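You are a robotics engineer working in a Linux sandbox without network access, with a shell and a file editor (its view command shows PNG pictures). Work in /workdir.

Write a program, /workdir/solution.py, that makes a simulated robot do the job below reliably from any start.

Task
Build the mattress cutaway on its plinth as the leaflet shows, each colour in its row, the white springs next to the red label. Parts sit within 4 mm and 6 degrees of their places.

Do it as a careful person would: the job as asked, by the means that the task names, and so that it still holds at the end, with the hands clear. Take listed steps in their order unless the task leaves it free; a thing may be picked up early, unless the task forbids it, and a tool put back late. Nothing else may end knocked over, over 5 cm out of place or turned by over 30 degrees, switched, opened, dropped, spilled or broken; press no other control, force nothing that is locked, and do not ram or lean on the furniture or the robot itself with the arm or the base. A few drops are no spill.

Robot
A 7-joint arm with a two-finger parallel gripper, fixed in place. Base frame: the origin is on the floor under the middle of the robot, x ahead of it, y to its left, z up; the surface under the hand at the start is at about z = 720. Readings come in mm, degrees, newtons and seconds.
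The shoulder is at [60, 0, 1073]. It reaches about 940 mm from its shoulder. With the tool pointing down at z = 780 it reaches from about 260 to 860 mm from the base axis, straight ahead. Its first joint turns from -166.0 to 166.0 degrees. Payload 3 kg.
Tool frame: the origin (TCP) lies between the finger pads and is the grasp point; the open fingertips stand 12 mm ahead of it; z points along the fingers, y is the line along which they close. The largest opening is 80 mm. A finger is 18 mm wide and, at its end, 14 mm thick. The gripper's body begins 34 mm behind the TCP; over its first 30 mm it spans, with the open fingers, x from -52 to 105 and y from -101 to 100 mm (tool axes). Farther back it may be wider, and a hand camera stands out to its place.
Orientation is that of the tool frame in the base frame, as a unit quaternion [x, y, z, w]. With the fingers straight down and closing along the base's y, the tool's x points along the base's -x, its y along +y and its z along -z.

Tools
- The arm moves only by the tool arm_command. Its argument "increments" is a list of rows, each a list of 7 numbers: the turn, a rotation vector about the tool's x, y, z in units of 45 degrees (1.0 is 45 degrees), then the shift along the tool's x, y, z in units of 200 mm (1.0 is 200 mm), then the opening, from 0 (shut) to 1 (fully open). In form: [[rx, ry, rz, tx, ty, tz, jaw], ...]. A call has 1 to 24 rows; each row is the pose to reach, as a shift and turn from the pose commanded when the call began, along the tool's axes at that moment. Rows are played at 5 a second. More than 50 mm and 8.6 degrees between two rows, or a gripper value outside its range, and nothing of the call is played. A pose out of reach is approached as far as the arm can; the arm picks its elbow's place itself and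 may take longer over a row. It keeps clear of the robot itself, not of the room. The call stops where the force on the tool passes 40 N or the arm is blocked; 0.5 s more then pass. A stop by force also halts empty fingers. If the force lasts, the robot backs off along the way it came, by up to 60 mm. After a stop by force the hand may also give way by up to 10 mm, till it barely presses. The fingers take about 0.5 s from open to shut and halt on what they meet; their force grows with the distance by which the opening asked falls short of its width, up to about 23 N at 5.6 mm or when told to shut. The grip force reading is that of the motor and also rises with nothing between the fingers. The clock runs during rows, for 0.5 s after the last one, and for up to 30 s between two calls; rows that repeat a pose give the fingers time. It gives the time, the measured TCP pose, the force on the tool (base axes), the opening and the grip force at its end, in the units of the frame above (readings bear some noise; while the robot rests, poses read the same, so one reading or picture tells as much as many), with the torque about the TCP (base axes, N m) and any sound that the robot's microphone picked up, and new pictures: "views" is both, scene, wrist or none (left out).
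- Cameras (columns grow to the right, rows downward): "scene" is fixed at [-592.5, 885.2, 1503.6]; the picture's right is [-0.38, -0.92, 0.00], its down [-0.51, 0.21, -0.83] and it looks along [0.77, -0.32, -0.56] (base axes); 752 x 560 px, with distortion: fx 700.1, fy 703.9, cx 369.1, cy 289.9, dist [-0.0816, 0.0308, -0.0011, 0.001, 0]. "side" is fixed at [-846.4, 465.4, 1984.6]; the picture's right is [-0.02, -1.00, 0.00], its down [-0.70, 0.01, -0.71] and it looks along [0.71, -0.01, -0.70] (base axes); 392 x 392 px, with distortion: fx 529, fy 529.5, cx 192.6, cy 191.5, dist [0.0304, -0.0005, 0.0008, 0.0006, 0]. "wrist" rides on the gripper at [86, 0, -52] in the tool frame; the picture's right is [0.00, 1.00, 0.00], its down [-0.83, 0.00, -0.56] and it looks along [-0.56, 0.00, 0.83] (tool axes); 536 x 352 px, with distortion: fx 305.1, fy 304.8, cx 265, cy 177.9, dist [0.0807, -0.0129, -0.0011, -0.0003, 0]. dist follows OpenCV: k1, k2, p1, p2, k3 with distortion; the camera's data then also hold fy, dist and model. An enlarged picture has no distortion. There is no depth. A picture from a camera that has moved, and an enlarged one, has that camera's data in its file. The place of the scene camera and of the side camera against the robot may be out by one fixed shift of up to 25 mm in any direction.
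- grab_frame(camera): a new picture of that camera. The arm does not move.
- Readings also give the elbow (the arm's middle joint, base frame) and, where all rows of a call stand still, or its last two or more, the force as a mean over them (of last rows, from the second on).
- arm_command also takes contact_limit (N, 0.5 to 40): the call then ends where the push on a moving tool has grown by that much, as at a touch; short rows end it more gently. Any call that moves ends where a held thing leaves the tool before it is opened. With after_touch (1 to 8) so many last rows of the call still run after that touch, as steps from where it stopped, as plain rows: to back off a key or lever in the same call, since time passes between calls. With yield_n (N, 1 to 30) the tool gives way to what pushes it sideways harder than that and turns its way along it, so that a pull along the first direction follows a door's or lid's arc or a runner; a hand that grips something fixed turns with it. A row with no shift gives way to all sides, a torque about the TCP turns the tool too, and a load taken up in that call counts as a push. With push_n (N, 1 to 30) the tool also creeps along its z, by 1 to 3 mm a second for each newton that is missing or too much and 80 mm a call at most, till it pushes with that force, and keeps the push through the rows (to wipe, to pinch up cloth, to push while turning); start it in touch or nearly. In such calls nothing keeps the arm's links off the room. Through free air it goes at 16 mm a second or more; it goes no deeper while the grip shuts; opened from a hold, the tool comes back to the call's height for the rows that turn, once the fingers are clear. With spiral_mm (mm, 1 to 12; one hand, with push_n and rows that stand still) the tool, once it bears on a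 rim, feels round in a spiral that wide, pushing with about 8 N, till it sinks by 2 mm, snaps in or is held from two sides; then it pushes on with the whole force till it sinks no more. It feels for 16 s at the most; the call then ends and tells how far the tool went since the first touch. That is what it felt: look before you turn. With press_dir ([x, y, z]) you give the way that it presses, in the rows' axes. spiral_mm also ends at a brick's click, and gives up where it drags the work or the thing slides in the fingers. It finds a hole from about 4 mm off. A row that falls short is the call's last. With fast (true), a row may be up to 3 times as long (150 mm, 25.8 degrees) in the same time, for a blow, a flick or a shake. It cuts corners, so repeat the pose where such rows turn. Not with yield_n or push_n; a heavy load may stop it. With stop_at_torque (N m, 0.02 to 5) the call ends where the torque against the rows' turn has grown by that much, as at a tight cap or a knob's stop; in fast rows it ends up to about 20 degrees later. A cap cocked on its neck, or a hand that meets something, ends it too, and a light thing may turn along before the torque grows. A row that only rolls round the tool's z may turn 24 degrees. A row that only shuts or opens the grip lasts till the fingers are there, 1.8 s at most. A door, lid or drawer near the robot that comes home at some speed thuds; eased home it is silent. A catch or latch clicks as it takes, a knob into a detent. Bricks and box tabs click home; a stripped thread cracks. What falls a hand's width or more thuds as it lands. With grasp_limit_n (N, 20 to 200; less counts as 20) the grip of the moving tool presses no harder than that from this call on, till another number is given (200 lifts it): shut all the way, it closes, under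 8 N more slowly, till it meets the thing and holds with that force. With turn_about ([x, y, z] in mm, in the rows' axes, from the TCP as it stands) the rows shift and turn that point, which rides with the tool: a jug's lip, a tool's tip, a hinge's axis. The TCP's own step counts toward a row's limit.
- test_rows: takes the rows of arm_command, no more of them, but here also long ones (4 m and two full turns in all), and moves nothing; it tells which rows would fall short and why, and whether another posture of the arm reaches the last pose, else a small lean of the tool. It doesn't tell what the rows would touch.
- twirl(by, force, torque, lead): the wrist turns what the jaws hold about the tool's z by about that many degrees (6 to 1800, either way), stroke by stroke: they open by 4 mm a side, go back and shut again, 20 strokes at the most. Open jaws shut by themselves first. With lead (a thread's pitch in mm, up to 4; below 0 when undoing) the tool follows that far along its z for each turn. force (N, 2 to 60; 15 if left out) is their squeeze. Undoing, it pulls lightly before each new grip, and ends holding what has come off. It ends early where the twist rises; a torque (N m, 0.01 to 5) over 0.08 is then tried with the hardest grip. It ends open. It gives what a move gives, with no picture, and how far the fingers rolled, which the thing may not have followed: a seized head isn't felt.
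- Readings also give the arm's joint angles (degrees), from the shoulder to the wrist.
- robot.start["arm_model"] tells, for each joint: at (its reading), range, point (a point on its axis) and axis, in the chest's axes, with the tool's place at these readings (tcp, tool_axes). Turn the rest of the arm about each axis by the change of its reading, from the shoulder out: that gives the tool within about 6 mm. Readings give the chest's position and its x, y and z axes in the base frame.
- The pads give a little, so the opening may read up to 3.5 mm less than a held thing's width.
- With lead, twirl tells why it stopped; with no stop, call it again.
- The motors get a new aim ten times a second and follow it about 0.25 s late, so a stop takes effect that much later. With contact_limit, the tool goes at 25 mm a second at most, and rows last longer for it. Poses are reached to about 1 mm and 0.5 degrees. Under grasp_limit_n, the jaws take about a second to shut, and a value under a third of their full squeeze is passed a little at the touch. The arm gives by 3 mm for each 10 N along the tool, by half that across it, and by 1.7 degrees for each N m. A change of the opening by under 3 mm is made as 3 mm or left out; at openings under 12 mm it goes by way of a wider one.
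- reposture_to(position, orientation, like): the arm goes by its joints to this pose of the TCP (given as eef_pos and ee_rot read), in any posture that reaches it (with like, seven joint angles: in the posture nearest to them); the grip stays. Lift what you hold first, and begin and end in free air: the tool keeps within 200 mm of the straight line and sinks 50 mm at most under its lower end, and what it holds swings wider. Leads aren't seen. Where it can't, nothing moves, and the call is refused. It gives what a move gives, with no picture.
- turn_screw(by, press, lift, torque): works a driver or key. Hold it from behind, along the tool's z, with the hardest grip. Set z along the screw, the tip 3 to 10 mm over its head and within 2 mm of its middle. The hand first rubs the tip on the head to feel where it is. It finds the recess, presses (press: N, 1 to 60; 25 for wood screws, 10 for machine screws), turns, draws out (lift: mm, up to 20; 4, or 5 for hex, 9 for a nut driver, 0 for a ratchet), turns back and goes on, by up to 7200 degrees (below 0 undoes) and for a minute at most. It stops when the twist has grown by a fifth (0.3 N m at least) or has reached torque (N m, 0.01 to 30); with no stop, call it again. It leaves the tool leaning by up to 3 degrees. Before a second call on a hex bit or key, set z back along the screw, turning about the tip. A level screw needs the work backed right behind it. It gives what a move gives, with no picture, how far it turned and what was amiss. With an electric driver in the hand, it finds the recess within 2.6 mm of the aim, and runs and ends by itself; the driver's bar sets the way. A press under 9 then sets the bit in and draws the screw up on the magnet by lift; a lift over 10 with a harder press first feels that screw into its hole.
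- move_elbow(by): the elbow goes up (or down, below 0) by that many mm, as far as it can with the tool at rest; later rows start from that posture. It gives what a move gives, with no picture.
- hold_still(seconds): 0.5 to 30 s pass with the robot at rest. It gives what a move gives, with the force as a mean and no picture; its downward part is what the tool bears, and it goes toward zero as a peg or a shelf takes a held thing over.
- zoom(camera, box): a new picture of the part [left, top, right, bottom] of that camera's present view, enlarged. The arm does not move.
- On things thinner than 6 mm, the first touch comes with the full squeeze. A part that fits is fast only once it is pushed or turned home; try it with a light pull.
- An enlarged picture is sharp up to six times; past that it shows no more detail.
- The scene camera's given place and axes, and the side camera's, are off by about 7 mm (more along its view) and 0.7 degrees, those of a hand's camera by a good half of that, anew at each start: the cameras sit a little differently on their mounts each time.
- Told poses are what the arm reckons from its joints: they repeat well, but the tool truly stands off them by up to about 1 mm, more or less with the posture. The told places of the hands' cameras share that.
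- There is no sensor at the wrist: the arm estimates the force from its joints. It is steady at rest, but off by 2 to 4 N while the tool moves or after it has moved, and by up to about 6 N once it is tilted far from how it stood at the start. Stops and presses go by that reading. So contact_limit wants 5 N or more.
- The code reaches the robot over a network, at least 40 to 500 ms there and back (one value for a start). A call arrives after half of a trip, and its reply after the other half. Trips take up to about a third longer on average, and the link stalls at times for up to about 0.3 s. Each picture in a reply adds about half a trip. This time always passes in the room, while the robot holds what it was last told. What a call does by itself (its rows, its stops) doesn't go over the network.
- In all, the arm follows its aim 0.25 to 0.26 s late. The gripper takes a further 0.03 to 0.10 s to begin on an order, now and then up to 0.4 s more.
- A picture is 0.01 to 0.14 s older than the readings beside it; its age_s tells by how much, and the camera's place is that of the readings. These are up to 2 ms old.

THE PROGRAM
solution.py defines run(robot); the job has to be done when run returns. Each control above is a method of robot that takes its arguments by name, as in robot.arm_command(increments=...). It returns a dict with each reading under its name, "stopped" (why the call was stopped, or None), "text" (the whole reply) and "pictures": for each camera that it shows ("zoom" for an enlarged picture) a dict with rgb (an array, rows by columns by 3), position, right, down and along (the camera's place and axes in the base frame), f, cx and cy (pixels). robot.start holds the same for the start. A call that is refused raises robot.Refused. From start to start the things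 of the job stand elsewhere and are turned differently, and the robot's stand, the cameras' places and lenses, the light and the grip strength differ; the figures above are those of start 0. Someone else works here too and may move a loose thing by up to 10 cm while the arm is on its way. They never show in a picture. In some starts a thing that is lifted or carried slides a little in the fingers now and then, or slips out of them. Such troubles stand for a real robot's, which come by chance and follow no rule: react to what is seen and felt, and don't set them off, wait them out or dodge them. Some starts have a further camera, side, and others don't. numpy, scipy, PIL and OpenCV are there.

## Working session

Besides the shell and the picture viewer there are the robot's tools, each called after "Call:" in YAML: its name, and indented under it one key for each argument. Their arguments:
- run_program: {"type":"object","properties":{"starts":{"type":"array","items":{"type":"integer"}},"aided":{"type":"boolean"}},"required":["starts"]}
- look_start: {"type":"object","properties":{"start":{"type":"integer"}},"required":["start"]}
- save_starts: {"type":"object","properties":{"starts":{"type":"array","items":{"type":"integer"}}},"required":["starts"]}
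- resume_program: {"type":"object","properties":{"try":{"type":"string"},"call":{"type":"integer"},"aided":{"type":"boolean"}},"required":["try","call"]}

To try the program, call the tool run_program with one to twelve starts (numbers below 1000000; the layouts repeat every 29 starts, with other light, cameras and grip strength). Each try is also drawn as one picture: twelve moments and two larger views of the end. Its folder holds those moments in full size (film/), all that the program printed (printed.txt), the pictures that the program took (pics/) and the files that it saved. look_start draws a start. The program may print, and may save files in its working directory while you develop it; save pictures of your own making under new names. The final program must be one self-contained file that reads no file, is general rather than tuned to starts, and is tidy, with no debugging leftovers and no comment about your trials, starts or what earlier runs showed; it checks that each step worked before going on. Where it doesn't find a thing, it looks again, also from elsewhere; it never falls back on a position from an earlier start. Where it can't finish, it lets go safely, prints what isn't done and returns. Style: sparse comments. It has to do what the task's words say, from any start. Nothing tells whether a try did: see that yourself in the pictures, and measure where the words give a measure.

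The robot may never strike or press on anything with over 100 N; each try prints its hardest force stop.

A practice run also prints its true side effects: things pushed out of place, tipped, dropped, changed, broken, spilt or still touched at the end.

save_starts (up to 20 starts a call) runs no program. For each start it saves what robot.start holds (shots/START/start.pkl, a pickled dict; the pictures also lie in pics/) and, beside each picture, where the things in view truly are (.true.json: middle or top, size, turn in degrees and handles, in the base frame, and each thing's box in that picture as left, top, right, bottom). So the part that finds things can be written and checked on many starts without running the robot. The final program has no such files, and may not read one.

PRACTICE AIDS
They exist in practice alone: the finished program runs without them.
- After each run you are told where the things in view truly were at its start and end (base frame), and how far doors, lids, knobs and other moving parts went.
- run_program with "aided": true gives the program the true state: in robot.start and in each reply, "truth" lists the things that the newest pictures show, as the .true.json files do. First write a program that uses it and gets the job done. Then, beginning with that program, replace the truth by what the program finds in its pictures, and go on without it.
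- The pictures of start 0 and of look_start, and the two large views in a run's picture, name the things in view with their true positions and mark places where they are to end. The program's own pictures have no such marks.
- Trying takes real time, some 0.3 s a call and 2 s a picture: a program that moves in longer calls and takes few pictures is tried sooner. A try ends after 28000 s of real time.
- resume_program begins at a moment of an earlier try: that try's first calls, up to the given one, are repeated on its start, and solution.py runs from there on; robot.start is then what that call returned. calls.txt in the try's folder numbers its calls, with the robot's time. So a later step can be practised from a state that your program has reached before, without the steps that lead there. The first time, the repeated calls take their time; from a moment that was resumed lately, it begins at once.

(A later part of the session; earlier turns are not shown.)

```bash
cd /workdir && ls && wc -l src/* && cat dev/build.sh && cat src/f_job.py
```

```text
dev
pics
runs
shots
solution.py
src
start0
  165 src/a_geom.py
  213 src/b_vision.py
  232 src/c_scene.py
  137 src/d_arm.py
  203 src/e_plan.py
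  363 src/f_job.py
 1313 total
#!/bin/bash
cd /workdir; cat src/[a-y]_*.py > solution.py
for f in "$@"; do cat dev/$f.py >> solution.py; done
python3 -c "import ast;ast.parse(open('/workdir/solution.py').read())" && wc -l solution.py


# ---------------------------------------------------------------- the job

# Each part's place in the plinth's frame, in the leaflet's order.
PLACES = (
    [("rail", level(x, 0, FLOOR + 42.5, np.pi / 2)) for x in (-96, 96)]
    + [(c, level(x, y, FLOOR + 42.5)) for c, y in zip(SPRINGS, (PITCH, 0, -PITCH)) for x in (-PITCH, PITCH, 0)]
    + [(c, level(0, y, DECK + 11)) for c, y in zip(STRIPS, (PITCH, 0, -PITCH))]
    + [("panel", level(0, PITCH / 2, DECK + 29.5))]
)
FIRST_STRIP, PANEL = 11, 14
SQUEEZE = {"rail": 24, "panel": 32, **{c: 12 for c in SPRINGS + STRIPS}}


class Job:
    def __init__(self, robot):
        self.arm, self.scene = Arm(robot), Scene()
        self.plan = Planner(self.scene)
        self.span = bench_span(View(robot.start["pictures"]["scene"], Optics()))
        self.placed, self.tries = {}, [0] * len(PLACES)
        self.origin, self.grip_width, self.carries = None, 0.0, 0
        self.surveyed, self.inspected, self.mishap, self.sweeps = False, True, None, 0

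    def place(self, index):
        kind, pose = PLACES[index]
        return Thing(kind, self.scene.plinth.pose.at_height(0) * pose)

    def stack(self, count=len(PLACES)):
        return [self.place(i) for i in range(count)]

    def loose(self):
        return [p for p in self.scene.parts if p not in self.placed.values()]

    def todo(self):
        return [i for i in range(len(PLACES)) if i not in self.placed]

    # ------------------------------------------------------------ looking

    def go(self, goal, jaw=None):
        self.arm.move(*self.plan.route(self.arm.aim, goal, self.arm.width, self.scene.held), goal, jaw=jaw)

    def look(self, point, distance, spin=None, slant=0.0):
        spin, held = stance(self.arm.aim)[0] if spin is None else spin, self.scene.held
        self.go(self.plan.vantage(point, distance, spin, self.scene.others(), slant), None if held else 80)
        return self.arm.view(held)

    def look_round(self, point, distance):
        return [self.look(point, distance, rad(spin), SIGHT) for spin in (165, 45, -75)]

    def sweep(self):
        """Pictures of the whole bench from above, each time from the other side."""
        arm, held, (low, high), views = self.arm, self.scene.held, self.span, []
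        side, self.sweeps = (-1) ** self.sweeps, self.sweeps + 1
        stations = np.linspace(low + 0.1, high - 0.1, int((high - low) / rad(21)) + 2)
        if abs(azimuth(arm.aim.p) - high) < abs(azimuth(arm.aim.p) - low):
            stations = stations[::-1]
        arm.move(kept_out(arm.aim.at_height(max(arm.aim.p[2], 1020))))
        for az in stations:
            arm.move(hand_pose(SHOULDER + 560 * unit(az) + 100 * UP, side * rad(90), 0, -side * rad(34)), jaw=None if held else 80)
            views.append(arm.view(held))
        return views

    def survey(self):
        """Finds the bench, the leaflet, the plinth and the parts, and calibrates the wrist camera on the plinth."""
        scene, before, views = self.scene, self.scene.plinth, []
        for _ in range(2):
            views += self.sweep()
            if not before and self.sweeps % 2:
                self.arm.optics.balance(views, within_reach(*self.span))
            pose = (before or scene.find_bench(views)) and scene.find_leaflet(views) and scene.find_plinth(views)
            if pose:
                break
        else:
            self.span = rad([-120, 120])
            raise Trouble("the bench, the leaflet or the plinth is not to be seen")
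        standing = {i: before.pose.inverse() * p.pose for i, p in self.placed.items()}

        def furnish():
            self.placed = {i: Thing(PLACES[i][0], scene.plinth.pose * at) for i, at in standing.items()}
            scene.parts = list(self.placed.values())
            scene.find_parts(views)

        scene.plinth = Thing("plinth", pose)
        furnish()
        close = [self.look(pose.p, distance, rad(spin), slant) for spin, far in ((170, 300), (80, 220), (-10, 300), (-90, 220))
                 for distance, slant in ((far, 0.0), (520 - far, SIGHT))]
        agreement = calibrate(scene.plinth, close + [v for v in views if v.shows(pose.p[None])[0]], scene.others(scene.plinth))
        labelled = scene.face_label(close)
        scene.find_leaflet(views)
        furnish()
        self.agreement = agreement
        if not labelled or agreement < 0.3:
            raise Trouble("the plinth and its red label are not plain to see")
        self.surveyed = True

    def check_fixtures(self, views):
        scene = self.scene
        if scene.shifted(scene.plinth, views, 5) or scene.shifted(scene.leaflet, views, 20):
            self.surveyed = False
            raise Trouble("the plinth or the leaflet has moved")

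    def search(self, views):
        """Brings the scene up to date after something has fallen or gone."""
        scene = self.scene
        self.check_fixtures(views)
        for index, part in list(self.placed.items()):
            if scene.in_sight(part, views) > 0.6 and fit(part, views, scene.others(part), (3, 2))[1] < 0.35:
                del self.placed[index]
        scene.follow(self.loose(), views)
        scene.find_fallen(views)

    def offset(self, index):
        """How far a placed part is from its place: its shift in the place's frame, and its turn."""
        pose = self.place(index).pose.inverse() * self.placed[index].pose
        return pose.p, 0.0 if PLACES[index][0] in SPRINGS else wrap(pose.yaw, np.pi)

    def sits(self, index, allowed):
        shift, twist = self.offset(index)
        return norm(shift) < allowed and abs(twist) < rad(allowed * 0.7)

    def covered(self, index):
        if index < FIRST_STRIP:
            return max(self.placed) >= FIRST_STRIP
        return PANEL in self.placed and PLACES[index][0] in ("teal", "cream")

    def inspect(self):
        """Measures the uppermost parts on the plinth. One that is off its place is nudged there or counts as loose again."""
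        scene = self.scene
        centre = scene.plinth.pose.at_height(max(p.pose.p[2] + p.half[2] for p in self.placed.values())).p
        views = [self.look(centre, 250)]
        self.check_fixtures(views)
        parts = {i: p for i, p in self.placed.items() if scene.in_sight(p, views) > 0.5 and not self.covered(i)}
        fine = {i: 4.0 if i < FIRST_STRIP else 2.2 if self.tries[i] < 3 else 3.4 for i in parts}
        doubtful = [i for i, p in parts.items() if scene.refit(p, views) <= SURE or not self.sits(i, fine[i])]
        if doubtful:
            spin = stance(self.arm.aim)[0]
            views.append(self.look(centre, 250, spin + np.pi * (1 if spin < EASY_SPIN else -1)))
        for index in doubtful:
            if scene.refit(parts[index], views) <= SURE:
                scene.parts.remove(self.placed.pop(index))
                self.mishap = centre
            elif not self.sits(index, fine[index]):
                if parts[index].kind in STRIPS and self.nudge(index):
                    return
                if index == PANEL or not self.sits(index, 3.8):
                    del self.placed[index]
        self.inspected = True

    # ------------------------------------------------------------ handling

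    def pick(self, part):
        arm, scene, centre = self.arm, self.scene, part.pose.p
        grasps = self.plan.grasps(part, scene.others(part))
        views = [self.look(centre, 150 + part.half[0] + 20 * (part.half[2] > 20), stance(grasps[0].tool)[0] if grasps else None)]
        self.check_fixtures(views)
        if part not in scene.follow(self.loose(), views):
            if part in scene.parts:
                scene.parts.remove(part)
            self.mishap = centre
            raise Trouble(f"the {part.kind} part is no longer where it was")
        grasps = self.plan.grasps(part, scene.others(part), -6)
        if not grasps:
            self.mishap = centre
            raise Trouble(f"there is no room to grasp the {part.kind} part")
        grasp = grasps[0]
        rise = part.skin()[:, 2].max() + 10 - grasp.tool(fingers(grasp.opening))[:, 2].min()
        self.go(grasp.tool + UP * rise, grasp.opening)
        arm.settle(grasp.tool)
        if arm.feel(-UP * rise) and arm.pose.p[2] > grasp.tool.p[2] + 3:
            self.plan.shunned.append(grasp.tool)
            raise Trouble("the fingers met something on the way down")
        width, hold = grasp.width, grasp.hold
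        if grasp.finish:
            width, steps = 2 * part.half[1], np.linspace(0, 1, 13)[1:]
            arm.play([arm.aim + (grasp.finish.p - grasp.tool.p) * t + UP * 3 * np.sin(np.pi * t) for t in steps],
                     grasp.width + 6 + (width - grasp.width - 6) * steps)
        else:
            hold = hold + (grasp.tool.p - arm.pose.p) @ arm.pose.R * [1, 0, 1]
        arm.set_jaw(max(width - SQUEEZE[part.kind], 0))
        if not arm.grips(width):
            arm.set_jaw(grasp.opening)
            self.plan.shunned.append(grasp.tool)
            raise Trouble(f"the fingers did not close on the {part.kind} part")
        scene.parts.remove(part)
        scene.held, self.origin = part.moved(hold), part.moved(grasp.tool * grasp.hold)
        self.grip_width, self.carries = width, 0

    def release_opening(self):
        return min(self.grip_width + (7 if self.scene.held.kind in SPRINGS else 12), 80)

    def setting(self, target, things=()):
        return self.plan.setting(target, self.scene.held.pose, self.release_opening(), self.scene.others() + list(things))

    def put(self, target):
        arm, held = self.arm, self.scene.held
        tool, cost = self.setting(target)
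        if not np.isfinite(cost):
            raise Trouble(f"there is no room to set the {held.kind} part down")
        self.go(tool + UP * (95 if held.half[2] > 20 else 35))
        self.check_fixtures([arm.view(held)])
        if not arm.grips(self.grip_width):
            raise Trouble(f"the {held.kind} part has slipped out")
        self.seat(tool, target)
        arm.set_jaw(self.release_opening())
        self.scene.parts.append(target)
        self.scene.held = None

    def seat(self, tool, target):
        """Lowers the held part until it stands; in the tray it feels round where its foot lands on a rim."""
        arm, held = self.arm, self.scene.held
        foot, in_tray = held.pose(-UP * held.half[2]), abs(target.pose.p[2] - target.half[2] - FLOOR) < 1
        self.gap, self.tool = [], tool * held.pose

        def lower(to, stride):
            return to < arm.pose.p[2] - tool.p[2] and arm.feel(UP * (tool.p[2] + to - arm.pose.p[2]), stride)

        arm.settle(tool, foot)
        lower(14 if in_tray else 8, 5.0)
        for shift in ((0, 0), (2, 0), (-2, 0), (0, 1.7), (0, -1.7)):
            arm.settle(tool + target.pose.R[:, :2] @ shift, foot)
            lower(-0.5, 1.6)
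            gap = arm.pose.p[2] - tool.p[2]
            self.gap.append(round(gap, 1))
            if gap < (3 if in_tray else 22):
                return
            if gap > 22:
                break
            arm.move(arm.aim + UP * 5)
        self.carries += 2
        arm.move(arm.aim + UP * max(60 - gap, 0), stride=15)
        raise Trouble(f"the {held.kind} part does not go down")

    def back_off(self):
        self.arm.move(self.arm.aim + UP * 40, stride=12)

    def set_aside(self):
        """Stands the held part on clear bench, from where it can be taken afresh."""
        held, stack = self.scene.held, self.stack()
        spots = self.plan.free_places(held.moved(self.arm.pose * held.pose), self.scene.others() + stack)
        easy = (spot for spot in spots[max(self.carries - 3, 0) * 20:][:400:4] if self.setting(spot, stack)[1] < 15)
        self.put(next(easy, self.origin))
        self.back_off()

    def nudge(self, index):
        """Pushes a strip to its place with the sides of the fingers; tells whether there was room to."""
        arm, part, target = self.arm, self.placed[index], self.place(index)
        shift, twist = self.offset(index)
        errors = abs(shift[0]), abs(shift[1]) + 47 * abs(twist)
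        self.tries[index] += 1
        for axis in [a for a in np.argsort(errors)[::-1] if errors[a] > 1.3 and self.tries[index] < 7]:
            side, opening = np.sign(shift[axis]) * target.pose.R[:, axis], (8, 80)[axis]
            beyond = (part.skin() @ side).max() - target.pose.p @ side - target.half[axis]
            ends = [Pose(target.pose.p + side * (target.half[axis] + 8.5) + UP * 12, np.c_[x, np.cross(x, UP), -UP]) for x in (side, -side)]
            for end in sorted(ends, key=effort):
                start = end + side * (beyond + 5)
                if np.isfinite(effort(start)) and self.plan.room([start], opening, self.scene.others())[0] > 2:
                    self.go(start + UP * 25, opening)
                    arm.settle(start)
                    if not arm.feel(-UP * 25):
                        arm.settle(start)
                        arm.feel(end.p - start.p, 2.0)
                        arm.move(arm.aim + side * 4, stride=4)
                        part.pose = part.pose + -side * abs(shift[axis])
                    self.back_off()
                    return True
        return False

    # ------------------------------------------------------------ the order of work

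    def hemmed_in(self, index):
        """A strip that the hand could not get at once this place is filled."""
        fixed = [self.scene.plinth, self.scene.leaflet] + self.stack(index + 1)
        for part in self.loose():
            if part.kind in STRIPS and index < FIRST_STRIP and self.scene.plinth.distance(part.skin()).min() < 110:
                if not any(g.room > 3 for g in self.plan.grasps(part, fixed)) and self.plan.grasps(part, self.scene.others(part)):
                    return part
        return None

    def blocker(self, part):
        """A loose part that can be taken and whose going lets the hand get at this one."""
        for other in sorted(self.loose(), key=lambda p: p.distance(part.skin()).min())[1:5]:
            if self.plan.grasps(part, self.scene.others(part, other)) and self.plan.grasps(other, self.scene.others(other)):
                return other
        return None

    def next_part(self, index):
        """The part to pick next: one that is in the way, or else the easiest of the kind that is due."""
        plinth, kind = self.scene.plinth, PLACES[index][0]
        astray = [p for p in self.loose() if (np.abs(plinth.pose.local(p.pose.p)[:2]) < plinth.half[:2]).all()]
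        if astray:
            return max(astray, key=lambda p: p.pose.p[2])
        costs = {p: min([g.cost for g in self.plan.grasps(p, self.scene.others(p))] + [np.inf]) for p in self.loose() if p.kind == kind}
        best = min(costs, key=costs.get, default=None)
        return self.hemmed_in(index) or best and (np.isinf(costs[best]) and self.blocker(best) or best)

    def deliver(self, index):
        """Takes the held part to its place, or sets it aside if it is not due or not held well for that."""
        held, target = self.scene.held, self.place(index)
        self.carries += 1
        steep = held.kind in SPRINGS and held.pose.R[2, 2] > -np.cos(rad(25))
        if held.kind != target.kind or steep or self.carries > 3 or self.setting(target)[1] > 45:
            return self.set_aside()
        self.put(target)
        self.placed[index], self.inspected = target, False
        self.tries[index] += 1
        self.back_off()

    def step(self):
        if not self.surveyed:
            self.survey()
        elif self.scene.held:
            self.deliver(self.todo()[0])
        elif self.mishap is not None:
            point, self.mishap = self.mishap, None
            self.search(self.look_round(point, 300))
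        elif self.placed and not self.inspected:
            self.inspect()
        elif part := self.next_part(self.todo()[0]):
            self.pick(part)
        else:
            self.search(self.sweep())

    def recover(self):
        """Gets the hand clear after a step went wrong, and notes where a lost part has to be looked for."""
        arm = self.arm
        if self.scene.held and not arm.grips(self.grip_width):
            self.scene.held, self.mishap = None, arm.pose.at_height(TABLE + 40).p
        arm.play(leg(arm.aim, kept_out(arm.aim + UP * 40), 15))
        arm.raise_elbow()

    def build(self):
        most, idle = 0, 0
        while self.todo() or not self.inspected:
            most, idle = (len(self.placed), 0) if len(self.placed) > most else (most, idle + 1)
            if idle > 24:
                return
            try:
                self.step()
            except Trouble as trouble:
                print(f"Trying again: {trouble}.")
                self.recover()

    def finish(self):
        """Sets down what the hand still holds, lifts the hand clear and says what is left undone."""
        arm = self.arm
        if self.scene.held:
            try:
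                self.set_aside()
            except Trouble:
                arm.play([arm.aim + UP * z for z in np.arange(0, TABLE - arm.aim.p[2], -5)], contact_limit=6.0)
                arm.set_jaw(80)
        arm.play(leg(arm.aim, kept_out(arm.aim.at_height(max(arm.aim.p[2], 1000)))))
        left = [PLACES[i][0] for i in self.todo()] + ["the last check"] * (not self.inspected)
        print("Not done: " + ", ".join(left) + "." if left else "The cutaway is built.")


def run(robot):
    job = Job(robot)
    try:
        job.build()
    finally:
        job.finish()
```

```bash
cd /workdir && cat src/a_geom.py src/b_vision.py
```

```text
"""Builds the mattress cutaway: rails, spring rows, foam strips, quilted panel. Units: mm, radians."""
from functools import cached_property
from itertools import product

import cv2
import numpy as np
from scipy.optimize import least_squares
from scipy.spatial.transform import Rotation

rad, deg, norm = np.radians, np.degrees, np.linalg.norm
UP = np.array([0.0, 0.0, 1.0])
TABLE = 720.0
FLOOR = TABLE + 22.0
DECK = FLOOR + 85.0
PITCH = 54.0
SHOULDER = np.array([60.0, 0.0, 1073.0])
CAMERA = np.array([86.0, 0.0, -52.0])
SPRINGS = ("green", "blue", "white")
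STRIPS = ("teal", "cream", "pink")


# ---------------------------------------------------------------- geometry

def unit(angle):
    return np.array([np.cos(angle), np.sin(angle), 0.0])


def turn(rotvec):
    return cv2.Rodrigues(np.array(rotvec, float))[0]


def wrap(angle, period=2 * np.pi):
    return (angle + period / 2) % period - period / 2


def heading(v):
    return np.arctan2(v[1], v[0])


def azimuth(p):
    return heading(p - SHOULDER)


def angle_between(A, B):
    return np.arccos(np.clip((np.trace(A.T @ B) - 1) / 2, -1, 1))


class Pose:
    def __init__(self, p=(0, 0, 0), R=np.eye(3)):
        self.p, self.R = np.array(p, float), np.array(R, float)

    def __call__(self, points):
        return np.asarray(points) @ self.R.T + self.p

    def __mul__(self, other):
        return Pose(self(other.p), self.R @ other.R)

    def __add__(self, shift):
        return Pose(self.p + shift, self.R)

    def local(self, points):
        return (np.asarray(points) - self.p) @ self.R

    def inverse(self):
        return Pose(-self.p @ self.R, self.R.T)

    def nudged(self, step):
        return Pose(self.p + step[:3], turn(step[3:]) @ self.R)

    def at_height(self, z):
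        return Pose([*self.p[:2], z], self.R)

    @property
    def yaw(self):
        return heading(self.R[:, 0])


def level(x, y, z, yaw=0.0):
    return Pose((x, y, z), turn(UP * yaw))


class Solid:
    """A box or an upright cylinder, with points along its edges and the normals of the faces that meet there."""

    def __init__(self, half, colour=None, at=Pose(), round_=False, rim=1.0):
        self.half, self.colour, self.at, self.round = np.array(half, float), colour, at, round_
        x, y, z = self.half
        if round_:
            ring = np.array([unit(a) * x for a in np.arange(36) * np.pi / 18])
        else:
            ring = np.array([[x, y, 0], [-x, y, 0], [-x, -y, 0], [x, -y, 0]])
        sides = np.roll(ring, -1, 0) - ring
        out = np.cross(sides, UP) / norm(sides, axis=1)[:, None]
        rows = []
        for i, corner in enumerate(ring):
            n = int(np.ceil(norm(sides[i]) / 5))
            for k in (np.arange(n) + 0.5) / n:
                for s in (1, -1):
                    rows.append([(corner + sides[i] * k) * rim + UP * s * z, sides[i] / norm(sides[i]), out[i], UP * s])
            n = int(2 * z / 5)
            for k in (np.arange(n) + 0.5) / max(n, 1):
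                rows.append([corner + UP * z * (2 * k - 1), UP, out[i], out[i - 1]])
        self.points, self.along, self.face_a, self.face_b = np.array(rows).transpose(1, 0, 2)

    def outline(self, eye):
        """Points, directions and outward normals of the silhouette seen from eye, in the owner's frame."""
        ray = self.at.local(eye) - self.points
        keep = ((ray * self.face_a).sum(1) > 0) != ((ray * self.face_b).sum(1) > 0)
        out = np.cross(ray[keep], self.along[keep])
        out *= np.sign((out * self.points[keep]).sum(1))[:, None] / norm(out, axis=1)[:, None]
        return self.at(self.points[keep]), self.along[keep] @ self.at.R.T, out @ self.at.R.T

    def distance(self, points):
        q = self.at.local(points)
        if self.round:
            d = np.stack([np.hypot(q[..., 0], q[..., 1]), np.abs(q[..., 2])], -1) - self.half[1:]
        else:
            d = np.abs(q) - self.half
        return norm(np.maximum(d, 0), axis=-1) + np.minimum(d.max(-1), 0)

    def hides(self, points, eye, pad):
        start = self.at.local(points)
        ray = self.at.local(eye) - start + 1e-9
        half = self.half + pad
        a, b = (-half - start) / ray, (half - start) / ray
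        enter, leave = np.maximum(np.minimum(a, b).max(1), 0), np.maximum(a, b).min(1)
        hit = leave > enter
        if self.round:
            t = -(start[:, :2] * ray[:, :2]).sum(1) / (ray[:, :2] ** 2).sum(1)
            t = np.minimum(np.maximum(t, enter), leave)
            hit &= norm(start[:, :2] + t[:, None] * ray[:, :2], axis=1) < half[0]
        return hit


SLOPE = turn([rad(60.0), 0, 0])
# The first solid is the body; those with a colour are what the camera looks for.
SHAPES = {
    "rail": [Solid((78, 12, 42.5), "yellow", rim=0.99)],
    "panel": [Solid((107, 53, 7.5)), Solid((102.9, 50, 0.5), "white", Pose((0, 0, 6))),
              Solid((16, 3, 11), "dark", Pose((0, 0, 18.5)))],
    "plinth": [Solid((124.7, 95.8, 8), "wood"), Solid((114.2, 84.9, 8), "grey", Pose((0, 0, 16)))],
    "finger": [Solid((11, 20, 30), "dark")],
    "leaflet": [Solid((210, 95, 1), None, Pose((0, 95, 0))),
                Solid((210, 149, 1), "paper", Pose(SLOPE @ [0, 149, 1], SLOPE))],
    **{c: [Solid((23.2, 23.2, 42.5), c, round_=True, rim=0.915)] for c in SPRINGS},
    **{c: [Solid((107, 26, 11), c, rim=0.99)] for c in STRIPS},
}
STOCK = {"rail": 2, "green": 3, "blue": 3, "white": 3, "teal": 1, "cream": 1, "pink": 1, "panel": 1}


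class Thing:
    def __init__(self, kind, pose):
        self.kind, self.pose, self.solids = kind, pose, SHAPES[kind]
        self.half = self.solids[0].half
        self.colour = next(s.colour for s in self.solids if s.colour)

    def moved(self, pose):
        return Thing(self.kind, pose)

    def distance(self, points):
        q = self.pose.local(points)
        return np.min([s.distance(q) for s in self.solids], 0)

    def skin(self):
        return self.pose(np.vstack([s.at(s.points) for s in self.solids]))


# ---------------------------------------------------------------- vision

def step(x):
    return np.clip(0.5 + x / 2, 0, 1)


def sample(image, uv):
    flat = np.ascontiguousarray(uv, np.float32).reshape(-1, 1, 2)
    parts = [cv2.remap(image, flat[i:i + 30000], None, cv2.INTER_LINEAR, borderMode=cv2.BORDER_REPLICATE)
             for i in range(0, len(flat), 30000)]
    return np.concatenate(parts).reshape(uv.shape[:-1] + image.shape[2:])


def to_lab(rgb):
    return cv2.cvtColor((rgb / np.maximum(rgb.max(2, keepdims=True), 255)).astype(np.float32), cv2.COLOR_RGB2Lab)


def neutral(L, a, b):
    return step((7 - np.abs(a)) / 2) * step((7 - b) / 2.5) * step((b + 5.5 + 0.05 * L) / 2.5)


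def blue(L, a, b):
    return step((-b - 13.5 - 0.14 * L) / 3) * step((a + 12) / 3)


# Each colour as a lit top face shows it in a balanced picture, and a test of Lab values for it that gives 0 to 1.
COLOURS = {
    "bench": ((100, 118, 140), lambda L, a, b: step((-b - 3 - 0.08 * L) / 2) * step((6 - np.abs(a + 1)) / 2) * (1 - blue(L, a, b))),
    "green": ((119, 173, 131), lambda L, a, b: step((-a - 7 - 0.17 * L) / 3) * step((b - 2) / 3) * step((35 - b) / 4)),
    "blue": ((115, 152, 202), blue),
    "white": ((210, 212, 216), lambda L, a, b: neutral(L, a, b) * step((L - 49) / 17)),
    "grey": ((111, 111, 116), lambda L, a, b: neutral(L, a, b) * step((78 - L) / 10)),
    "paper": ((195, 196, 192), lambda L, a, b: step((8 - np.abs(a)) / 2) * step((14 - np.abs(b - 4)) / 3) * step((L - 56) / 10)),
    "yellow": ((213, 202, 97), lambda L, a, b: step((b - 2 * np.maximum(a, 0) - 13 - 0.2 * L) / 4)),
    "teal": ((106, 182, 185), lambda L, a, b: step((-a - 4 - 0.1 * L) / 3) * step((-b - 0.5) / 3)),
    "pink": ((215, 176, 190), lambda L, a, b: step((a - 7) / 2.5) * step((11 - b) / 4)),
    "cream": ((213, 208, 180), lambda L, a, b: step((11.5 - np.abs(b - 17)) / 3) * step((7.5 - np.abs(a + 2.5)) / 2) * step((L - 40) / 20)),
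    "wood": ((151, 123, 87), lambda L, a, b: step((a - 1.5) / 2) * step((b - 6) / 4)),
    "red": ((152, 69, 66), lambda L, a, b: step((a - 19) / 5) * step((b - 5) / 4)),
    "dark": ((85, 91, 111), lambda L, a, b: step((58 - L) / 15)),
}


class Optics:
    """What is learned about a camera: its shift, turn and scale on the mount, and its colour balance."""

    def __init__(self):
        self.mount, self.gain = np.zeros(7), np.ones(3)

    def balance(self, views, points):
        """Takes the blue bench top, which most of these points lie on, as the reference colour."""
        rgb = np.vstack([sample(cv2.blur(v.picture["rgb"], (5, 5)), v.project(points[v.shows(points)])) for v in views]) + 1.0
        blueness = np.log(rgb[:, 2] / rgb[:, 0])
        bench = np.median(rgb[np.abs(blueness - np.percentile(blueness, 88) + 0.04) < 0.08], 0)
        tint = np.log(rgb / bench)
        self.gain = COLOURS["bench"][0] / np.median(rgb[(np.ptp(tint, axis=1) < 0.12) & (np.abs(tint[:, 1]) < 0.45)], 0)


class View:
    def __init__(self, picture, optics, hand=()):
        self.picture, self.optics, self.masks = picture, optics, {}
        axes = np.array([picture["right"], picture["down"], picture["along"]]).T
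        self.told = Pose(picture["position"], Rotation.from_matrix(axes).as_matrix())
        self.size = np.array(picture["rgb"].shape[1::-1])
        clear = np.ones(self.size[::-1], np.uint8)
        for thing in hand:
            cv2.fillConvexPoly(clear, cv2.convexHull(self.project(thing.skin()).astype(np.int32)), 0)
        self.clear = cv2.erode(clear, np.ones((9, 9)), borderValue=0)

    @cached_property
    def raw(self):
        return cv2.GaussianBlur(self.picture["rgb"].astype(np.float32), (0, 0), 0.8)

    @cached_property
    def lab(self):
        return to_lab(np.minimum(self.raw * self.optics.gain, 255 * self.optics.gain.min()))

    def camera(self, mount=None):
        mount = self.optics.mount if mount is None else mount
        return self.told * Pose(mount[:3], turn(mount[3:6]))

    def project(self, points, mount=None):
        mount = self.optics.mount if mount is None else mount
        q, c = self.camera(mount).local(points) * [1, 1, 1 - mount[6]], self.picture
        depth = np.maximum(q[..., 2], 1e-3)
        x, y = np.clip(q[..., 0] / depth, -1.5, 1.5), np.clip(q[..., 1] / depth, -1.5, 1.5)
        k1, k2, p1, p2, k3 = c.get("dist", np.zeros(5))
        r = x * x + y * y
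        g = 1 + r * (k1 + r * (k2 + r * k3))
        x, y = x * g + 2 * p1 * x * y + p2 * (r + 2 * x * x), y * g + 2 * p2 * x * y + p1 * (r + 2 * y * y)
        return np.stack([c["f"] * x + c["cx"], c.get("fy", c["f"]) * y + c["cy"]], -1)

    def unblocked(self, uv):
        """Which of these pixels lie in the picture and clear of the hand."""
        u, v = np.moveaxis(np.clip(uv + 0.5, 0, self.size - 1).astype(int), -1, 0)
        return self.clear[v, u] > 0

    def shows(self, points, things=(), pad=1.5):
        seen, eye = self.unblocked(self.project(points)), self.camera().p
        for thing in things:
            for solid in thing.solids:
                seen &= ~solid.hides(thing.pose.local(points), thing.pose.local(eye), pad)
        return seen

    def glance(self, colour, points):
        """A colour's strength at these points, and which of them the picture takes in."""
        uv = self.project(points)
        return sample(self.mask(colour), uv), self.unblocked(uv)

    def mask(self, colour):
        """How much each pixel looks like a colour; overexposed channels are filled in as that colour would have them."""
        if colour not in self.masks:
            paint, test = COLOURS[colour]
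            burnt, ratio = self.raw > 246, self.raw * self.optics.gain / paint
            light = np.where(burnt.all(2), ratio.max(2), np.where(burnt, 0, ratio).max(2))
            restored = to_lab(np.maximum(ratio, burnt * light[..., None]) * paint)
            filled = test(*cv2.split(restored)) * burnt.any(2) * step((1.25 - light) / 0.15)
            self.masks[colour] = np.maximum(test(*cv2.split(self.lab)), filled).astype(np.float32)
        return self.masks[colour]


class Edges:
    """Where a view shows the outline of a thing, searched within reach (mm) of where its pose puts it."""

    def __init__(self, view, thing, others, reach):
        self.view, self.expected = view, 0
        eye, found = view.camera().p, []
        for solid in thing.solids:
            if solid.colour is None:
                continue
            points, along, out = solid.outline(thing.pose.local(eye))
            seen = view.shows(thing.pose(points), others)
            for other in thing.solids:
                if other is not solid and other.colour:
                    seen &= ~other.hides(points + out, thing.pose.local(eye), -0.5)
            if seen.any():
                self.expected += seen.sum()
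                found.append(self.search(thing.pose, points[seen], along[seen], out[seen], solid.colour, reach))
        empty = [np.zeros((0, 3)), np.zeros((0, 2)), np.zeros((0, 2)), np.zeros(0)]
        self.points, self.normals, self.pixels, self.scale = [np.concatenate(x) for x in zip(empty, *found)]

    def search(self, pose, points, along, out, colour, reach):
        view = self.view
        uv = view.project(pose(points))
        tangent = view.project(pose(points + along)) - uv
        tangent /= norm(tangent, axis=1)[:, None] + 1e-9
        normal = tangent[:, ::-1] * [1, -1]
        scale = ((view.project(pose(points + out)) - uv) * normal).sum(1)
        normal, scale = normal * np.sign(scale)[:, None], np.abs(scale) + 1e-6
        span = np.maximum(reach * scale, 2.0)
        t = np.arange(-np.ceil(span.max()) - 4, np.ceil(span.max()) + 4.1, 0.5)
        line = uv[:, None] + t[:, None] * normal[:, None]
        lab = sum(sample(view.lab, line + k * tangent[:, None]) for k in (-1.5, 0, 1.5)) / 3 * [0.7, 1, 1]
        mask = sample(view.mask(colour), line)
        slope = norm(lab[:, 8:-4] - lab[:, 4:-8], axis=2)
        inside, outside = np.maximum(mask[:, :-12], mask[:, 2:-10]), mask[:, 12:]
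        t = t[6:-6]
        merit = np.sqrt(slope) * inside * (1 - 0.7 * outside) * (1 - 0.4 * (t / span[:, None]) ** 2)
        merit[np.abs(t) > span[:, None]] = 0
        rows, best = np.arange(len(uv)), merit.argmax(1)
        good = merit[rows, best] > 0.5
        for _ in range(3):
            best = np.clip(best, 1, len(t) - 2)
            best += np.argmax([slope[rows, best + k] for k in (-1, 0, 1)], 0) - 1
        best = np.clip(best, 1, len(t) - 2)
        left, mid, right = (slope[rows, best + k] for k in (-1, 0, 1))
        good &= (mid >= left) & (mid >= right) & (mid > 2.5)
        offset = t[best] + 0.25 * (right - left) / np.maximum(2 * mid - left - right, 1e-6)
        return points[good], normal[good], (uv + offset[:, None] * normal)[good], scale[good]

    def errors(self, pose, mount=None):
        """Distances (mm) from the outline at this pose out to the edges that were found."""
        return ((self.pixels - self.view.project(pose(self.points), mount)) * self.normals).sum(1) / self.scale


FLAT = np.eye(6)[[0, 1, 5]] * [1, 1, 1, 0.01, 0.01, 0.01]
FREE = np.eye(6) * [1, 1, 1, 0.01, 0.01, 0.01]


def fit(thing, views, others, reaches=(8, 4, 2), freedom=FLAT):
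    """Fits a thing's outline. Gives its pose, the share of the outline that agrees, and how many points do."""
    pose = thing.pose
    for reach in reaches:
        edges = [Edges(v, thing.moved(pose), others, reach) for v in views]
        if sum(len(e.points) for e in edges) < 8:
            return pose, 0.0, 0

        def errors(x):
            return np.concatenate([e.errors(pose.nudged(x @ freedom)) for e in edges] + [x * 0.1])

        x = least_squares(errors, np.zeros(len(freedom)), loss="cauchy", f_scale=0.2 + reach / 5, max_nfev=15).x
        pose = pose.nudged(x @ freedom)
    agree = sum((np.abs(e.errors(pose)) < 1.2 + 0.7 / e.scale).sum() for e in edges)
    return pose, agree / sum(e.expected for e in edges), agree


def calibrate(plinth, views, others):
    """Fits the camera's mount together with the plinth, seen from several sides; gives the worst view's agreement."""
    optics, spread = views[0].optics, np.array([5, 5, 8, 0.01, 0.01, 0.01, 0.008])
    for reach in (14, 8, 5, 3, 2):
        edges = [Edges(v, plinth, others, reach) for v in views]
        soft = 0.2 + reach / 6

        def errors(x):
            pose, mount = plinth.pose.nudged(x[:3] @ FLAT), x[3:] * spread
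            e = np.concatenate([e.errors(pose, mount) * np.minimum(e.scale, 1) for e in edges])
            return np.r_[np.sign(e) * soft * np.sqrt(np.log1p((e / soft) ** 2)), x[3:]]

        x = least_squares(errors, np.r_[0, 0, 0, optics.mount / spread], max_nfev=20).x
        plinth.pose, optics.mount = plinth.pose.nudged(x[:3] @ FLAT), x[3:] * spread
    return min((np.abs(e.errors(plinth.pose) * e.scale) < 1.5).sum() / e.expected for e in edges if e.expected > 30)
```

```bash
cd /workdir && cat src/c_scene.py
```

```text
# ---------------------------------------------------------------- the scene

SURE = 0.5
UPRIGHT, ON_SIDE, ON_FACE = np.eye(3), turn([0, np.pi / 2, 0]), turn([np.pi / 2, 0, 0])


def strength(views, colour, points):
    """Mean strength of a colour at these points over the views that show them, and the number of those."""
    glances = [v.glance(colour, points) for v in views]
    count = sum(seen.astype(int) for _, seen in glances)
    return sum(value * seen for value, seen in glances) / np.maximum(count, 1), count


def grid(centre, half, spacing):
    xs, ys = (np.arange(-h, h + 1, spacing) for h in half)
    return np.stack(np.meshgrid(xs, ys, [0.0]), -1)[:, :, 0] + centre


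def within_reach(low, high):
    """Points at table height between two azimuths."""
    points = grid(UP * TABLE + SHOULDER * [1, 1, 0], (900, 900), 12).reshape(-1, 3)
    away = points - SHOULDER
    radius, az = norm(away[:, :2], axis=1), np.arctan2(away[:, 1], away[:, 0])
    return points[(radius > 350) & (radius < 850) & (az > low) & (az < high)]


def bench_span(view):
    """The azimuths between which a fixed camera shows the bench."""
    points = within_reach(rad(-120), rad(120))
    points = points[view.shows(points)]
    view.optics.balance([view], points)
    blue = cv2.morphologyEx((view.mask("bench") > 0.5).astype(np.uint8), cv2.MORPH_OPEN, np.ones((7, 7)))
    points = points[sample(blue, view.project(points)) > 0]
    if len(points) < 100:
        return rad([-100, 100])
    az = np.array([azimuth(p) for p in points])
    return np.percentile(az[np.abs(az - np.median(az)) < rad(80)], [1, 99])


def contour(kind, rest):
    """Points round a resting thing: places, outward normals, and the heights of their lower and upper edges."""
    if kind == "leaflet":
        foot = [[x, 0, 0] for x in np.linspace(-195, 195, 12)]
        sides = [[s * 210, 0, 0] + SLOPE[:, 1] * k for s in (1, -1) for k in np.linspace(20, 200, 6)]
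        points = np.array(foot + sides)
        return points, np.repeat([[0, -1, 0], [1, 0, 0], [-1, 0, 0]], [12, 6, 6], 0), 0.0, 0.0
    x, y, z = np.abs(rest) @ SHAPES[kind][0].half
    if kind in SPRINGS and rest[2, 2] > 0.9:
        normals = np.array([unit(a) for a in np.arange(16) * np.pi / 8])
        return normals * (x - 1), normals, -z, z
    along, across = np.linspace(-0.85, 0.85, 7), np.linspace(-0.6, 0.6, 4)
    points = [[k * x, s * y, 0] for s in (1, -1) for k in along] + [[s * x, k * y, 0] for s in (1, -1) for k in across]
    normals = np.repeat([[0, 1, 0], [0, -1, 0], [1, 0, 0], [-1, 0, 0]], [7, 7, 4, 4], 0)
    z = z / 2 if kind in SPRINGS else z
    return np.array(points), normals, z if kind == "panel" else -z, z


def scan(kind, views, spots, rest, yaws, colours, band=6.0):
    """Rates each spot and yaw by colour inside the outline and none outside; gives distinct poses, best first."""
    if not len(spots):
        return []
    points, normals, low, high = contour(kind, rest)
    scores = np.zeros((len(yaws), len(spots)))
    for i, yaw in enumerate(yaws):
        R = turn(UP * yaw)
        rim, out = spots[:, None] + points @ R.T, normals @ R.T
        total, count = 0.0, 0.0
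        for view in views:
            facing = ((view.camera().p - rim) * out).sum(-1) > 0
            edge = rim + np.where(facing, low, high)[..., None] * UP
            inner, outer = ([view.glance(c, edge + s * band * out) for c in colours] for s in (-1, 1))
            seen = inner[0][1] & outer[0][1]
            contrast = np.max([v for v, _ in inner], 0) - 0.8 * np.max([v for v, _ in outer], 0)
            total, count = total + (contrast * seen).sum(1), count + seen.sum(1)
        scores[i] = total / np.maximum(count + 2, 0.8 * len(points))
    best, poses = scores.max(0), []
    while len(poses) < 8 and best.max() > 0.3:
        k = best.argmax()
        poses.append((best[k], Pose(spots[k], turn(UP * yaws[scores[:, k].argmax()]) @ rest)))
        best[norm(spots - spots[k], axis=1) < 30] = 0
    return poses


class Scene:
    def __init__(self):
        self.bench, self.bench_half = None, None
        self.plinth, self.leaflet, self.parts = None, None, []
        self.held = None

    def others(self, *without):
        return [t for t in [self.plinth, self.leaflet] + self.parts if t is not None and t not in without]

    def from_wall(self, points):
        return self.bench_half[1] - self.bench.local(points)[..., 1]

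    def from_edge(self, points):
        return (self.bench_half - np.abs(self.bench.local(points)[..., :2])).min(-1)

    def spots(self, z, spacing, beyond=10):
        points = self.bench(grid(0, self.bench_half + beyond, spacing).reshape(-1, 3))
        points[:, 2] = z
        return points[self.from_wall(points) > -20]

    def find_bench(self, views):
        points = grid(np.array([0, 0, TABLE]), (1250, 1250), 6)
        blue = (strength(views, "bench", points)[0] > 0.6).astype(np.uint8)
        count, labels, stats, _ = cv2.connectedComponentsWithStats(cv2.morphologyEx(blue, cv2.MORPH_OPEN, np.ones((4, 4))))
        if count < 2:
            return False
        areas = stats[:, cv2.CC_STAT_AREA] * (np.arange(count) > 0)
        chosen = labels == areas.argmax()
        for label in np.flatnonzero(areas > 120):
            if np.ptp(points[labels == label], axis=0)[:2].min() > 70:
                chosen |= labels == label
        corners = cv2.boxPoints(cv2.minAreaRect(points[chosen][:, :2].astype(np.float32))).astype(float)
        centre, (short, long) = corners.mean(0), sorted(np.diff(corners[:3], axis=0), key=norm)
        self.bench = level(*centre, TABLE, heading(short * np.sign(short @ centre)) - np.pi / 2)
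        self.bench_half = np.array([norm(long), norm(short)]) / 2 + 3
        return True

    def find_leaflet(self, views):
        spots = self.spots(TABLE + 1, 12, 0)
        behind = spots + self.bench.R @ SLOPE[:, 1] * 12
        spots = spots[(strength(views, "paper", behind)[0] > 0.4) & (self.from_wall(spots) > 100)]
        yaws = self.bench.yaw + rad(np.arange(-45, 46, 5))
        for _, pose in scan("leaflet", views, spots, UPRIGHT, yaws, ["paper"], 11)[:3]:
            pose, share, _ = fit(Thing("leaflet", pose), views, [], (14, 7, 4))
            if share > 0.25:
                self.leaflet = Thing("leaflet", pose)
                return True
        return False

    def find_plinth(self, views):
        """The plinth's pose, if the views show it; once it has been seen, parts may hide its tray."""
        spots, before = self.spots(TABLE + 8, 8, -50), self.plinth
        near = norm(spots - before.pose.p, axis=1) < 130 if before else False
        spots = spots[near | (strength(views, "grey", spots + 14 * UP)[0] > 0.5)]
        for _, pose in scan("plinth", views, spots, UPRIGHT, rad(np.arange(0, 180, 4)), ["wood", "grey"])[:3]:
            pose, share, count = fit(Thing("plinth", pose), views, [self.leaflet], (10, 5, 3))
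            if share > (0.3 if before else 0.45) and count > 60:
                return pose * level(0, 0, 0, np.pi) if before and pose.R[:, 0] @ before.pose.R[:, 0] < 0 else pose
        return None

    def face_label(self, views):
        """Turns the plinth's frame so that the red label lies on its -y side; tells if the label was plain to see."""
        red = []
        for side in (-1, 1):
            ledge = self.plinth.pose([[x, side * y, 8] for x in np.linspace(-90, 90, 19) for y in (90, 93.5)])
            red.append(max(v.glance("red", ledge)[0] @ v.shows(ledge + UP, [self.plinth], 0) for v in views))
        if red[1] > red[0]:
            self.plinth.pose = self.plinth.pose * level(0, 0, 0, np.pi)
        return max(red) > 6 + 2 * min(red)

    def lacks(self, kind):
        return STOCK[kind] - sum(p.kind == kind for p in self.parts + [self.held] if p)

    def in_sight(self, thing, views):
        """The largest share of a thing's outline that one of the views should show."""
        solid = next(s for s in thing.solids if s.colour)
        outlines = [(v, thing.pose(solid.outline(thing.pose.local(v.camera().p))[0])) for v in views]
        return max(v.shows(points, self.others(thing)).sum() / max(len(points), 1) for v, points in outlines)

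    def refit(self, thing, views):
        """Corrects a thing's pose if the views show it about there; gives the share of its outline that agrees."""
        pose, share, count = fit(thing, views, self.others(thing))
        if share > SURE and count > 20:
            thing.pose = pose
        return share if count > 20 else min(share, SURE)

    def shifted(self, thing, views, allowed):
        """Whether the views show that the plinth or the leaflet no longer stands where it did."""
        if self.in_sight(thing, views) < 0.3:
            return False
        pose, share, _ = fit(thing, views, self.others(thing), (12, 6, 3))
        return share < 0.15 or share > SURE and norm(thing.moved(pose).skin() - thing.skin(), axis=1).max() > allowed

    def candidates(self, kind, views, rest=UPRIGHT, base=TABLE, beyond=10):
        """Unknown things of a kind that the views show resting this way on a surface at height base."""
        probe = Thing(kind, Pose())
        spots = self.spots(base + np.abs(rest[2]) @ probe.half, 5 if kind in SPRINGS else 7, beyond)
        around = [28 * unit(a) for a in rad([0, 90, 180, 270])] if kind == "panel" else [UP]
        spots = spots[np.mean([strength(views, probe.colour, spots + a)[0] for a in around], 0) > 0.45]
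        for thing in self.others():
            spots = spots[thing.distance(spots) > 5]
        spots = spots[self.leaflet.solids[0].distance(self.leaflet.pose.local(spots) * [1, 1, 0]) > 0]
        yaws = [0.0] if kind in SPRINGS and rest is UPRIGHT else rad(np.arange(0, 180, 6))
        found = []
        for score, pose in scan(kind, views, spots, rest, yaws, [probe.colour])[:STOCK[kind] + 2]:
            pose, share, count = fit(probe.moved(pose), views, self.others(), (9, 5, 3))
            if count > 15:
                found.append((score + share, probe.moved(pose)))
        return found

    def fits_in(self, thing):
        return all(t.distance(thing.skin()).min() > -6 for t in self.others())

    def find_parts(self, views, unseen=()):
        """Adds the parts that the views show and the scene lacks, or that have come from an unseen place nearby."""
        kinds = [k for k in STOCK if self.lacks(k) or any(p.kind == k for p in unseen)]
        for merit, thing in sorted((c for k in kinds for c in self.candidates(k, views)), key=lambda c: -c[0]):
            if merit < 0.95 or not self.fits_in(thing):
                continue
            gone = [p for p in unseen if p.kind == thing.kind and p in self.parts and norm(p.pose.p - thing.pose.p) < 125]
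            if gone and merit > 1.4 and not self.lacks(thing.kind):
                self.parts.remove(min(gone, key=lambda p: norm(p.pose.p - thing.pose.p)))
            if self.lacks(thing.kind):
                self.parts.append(thing)

    def follow(self, parts, views):
        """Corrects those of the parts that are in sight and finds again those that have moved; gives the sure ones."""
        unseen = [p for p in parts if self.in_sight(p, views) < 0.6]
        shares = {p: self.refit(p, views) for p in parts if p not in unseen}
        self.parts = [p for p in self.parts if shares.get(p, 1) > 0.3]
        self.find_parts(views, unseen)
        return [p for p in shares if shares[p] > SURE]

    def find_fallen(self, views):
        """Adds lacking parts that lie on their side, aslant or on top of other things."""
        for kind in [k for k in STOCK if self.lacks(k)]:
            rests = [UPRIGHT] + [ON_SIDE] * (kind in SPRINGS or kind == "rail") + [ON_FACE] * (kind == "rail")
            found = []
            for rest in rests:
                for base in (TABLE, FLOOR + 5, DECK, DECK + 22):
                    for _, thing in sorted(self.candidates(kind, views, rest, base, 130), key=lambda c: -c[0])[:2]:
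                        level_share = fit(thing, views, self.others(), (2,))[1]
                        pose, share, _ = fit(thing, views, self.others(), (14, 9, 5, 3, 2), FREE)
                        found += [(level_share + 0.08 * (base == TABLE), thing), (share, thing.moved(pose))]
            for share, thing in sorted(found, key=lambda c: -c[0]):
                if share > SURE and self.lacks(kind) and self.fits_in(thing):
                    self.parts.append(thing)
```

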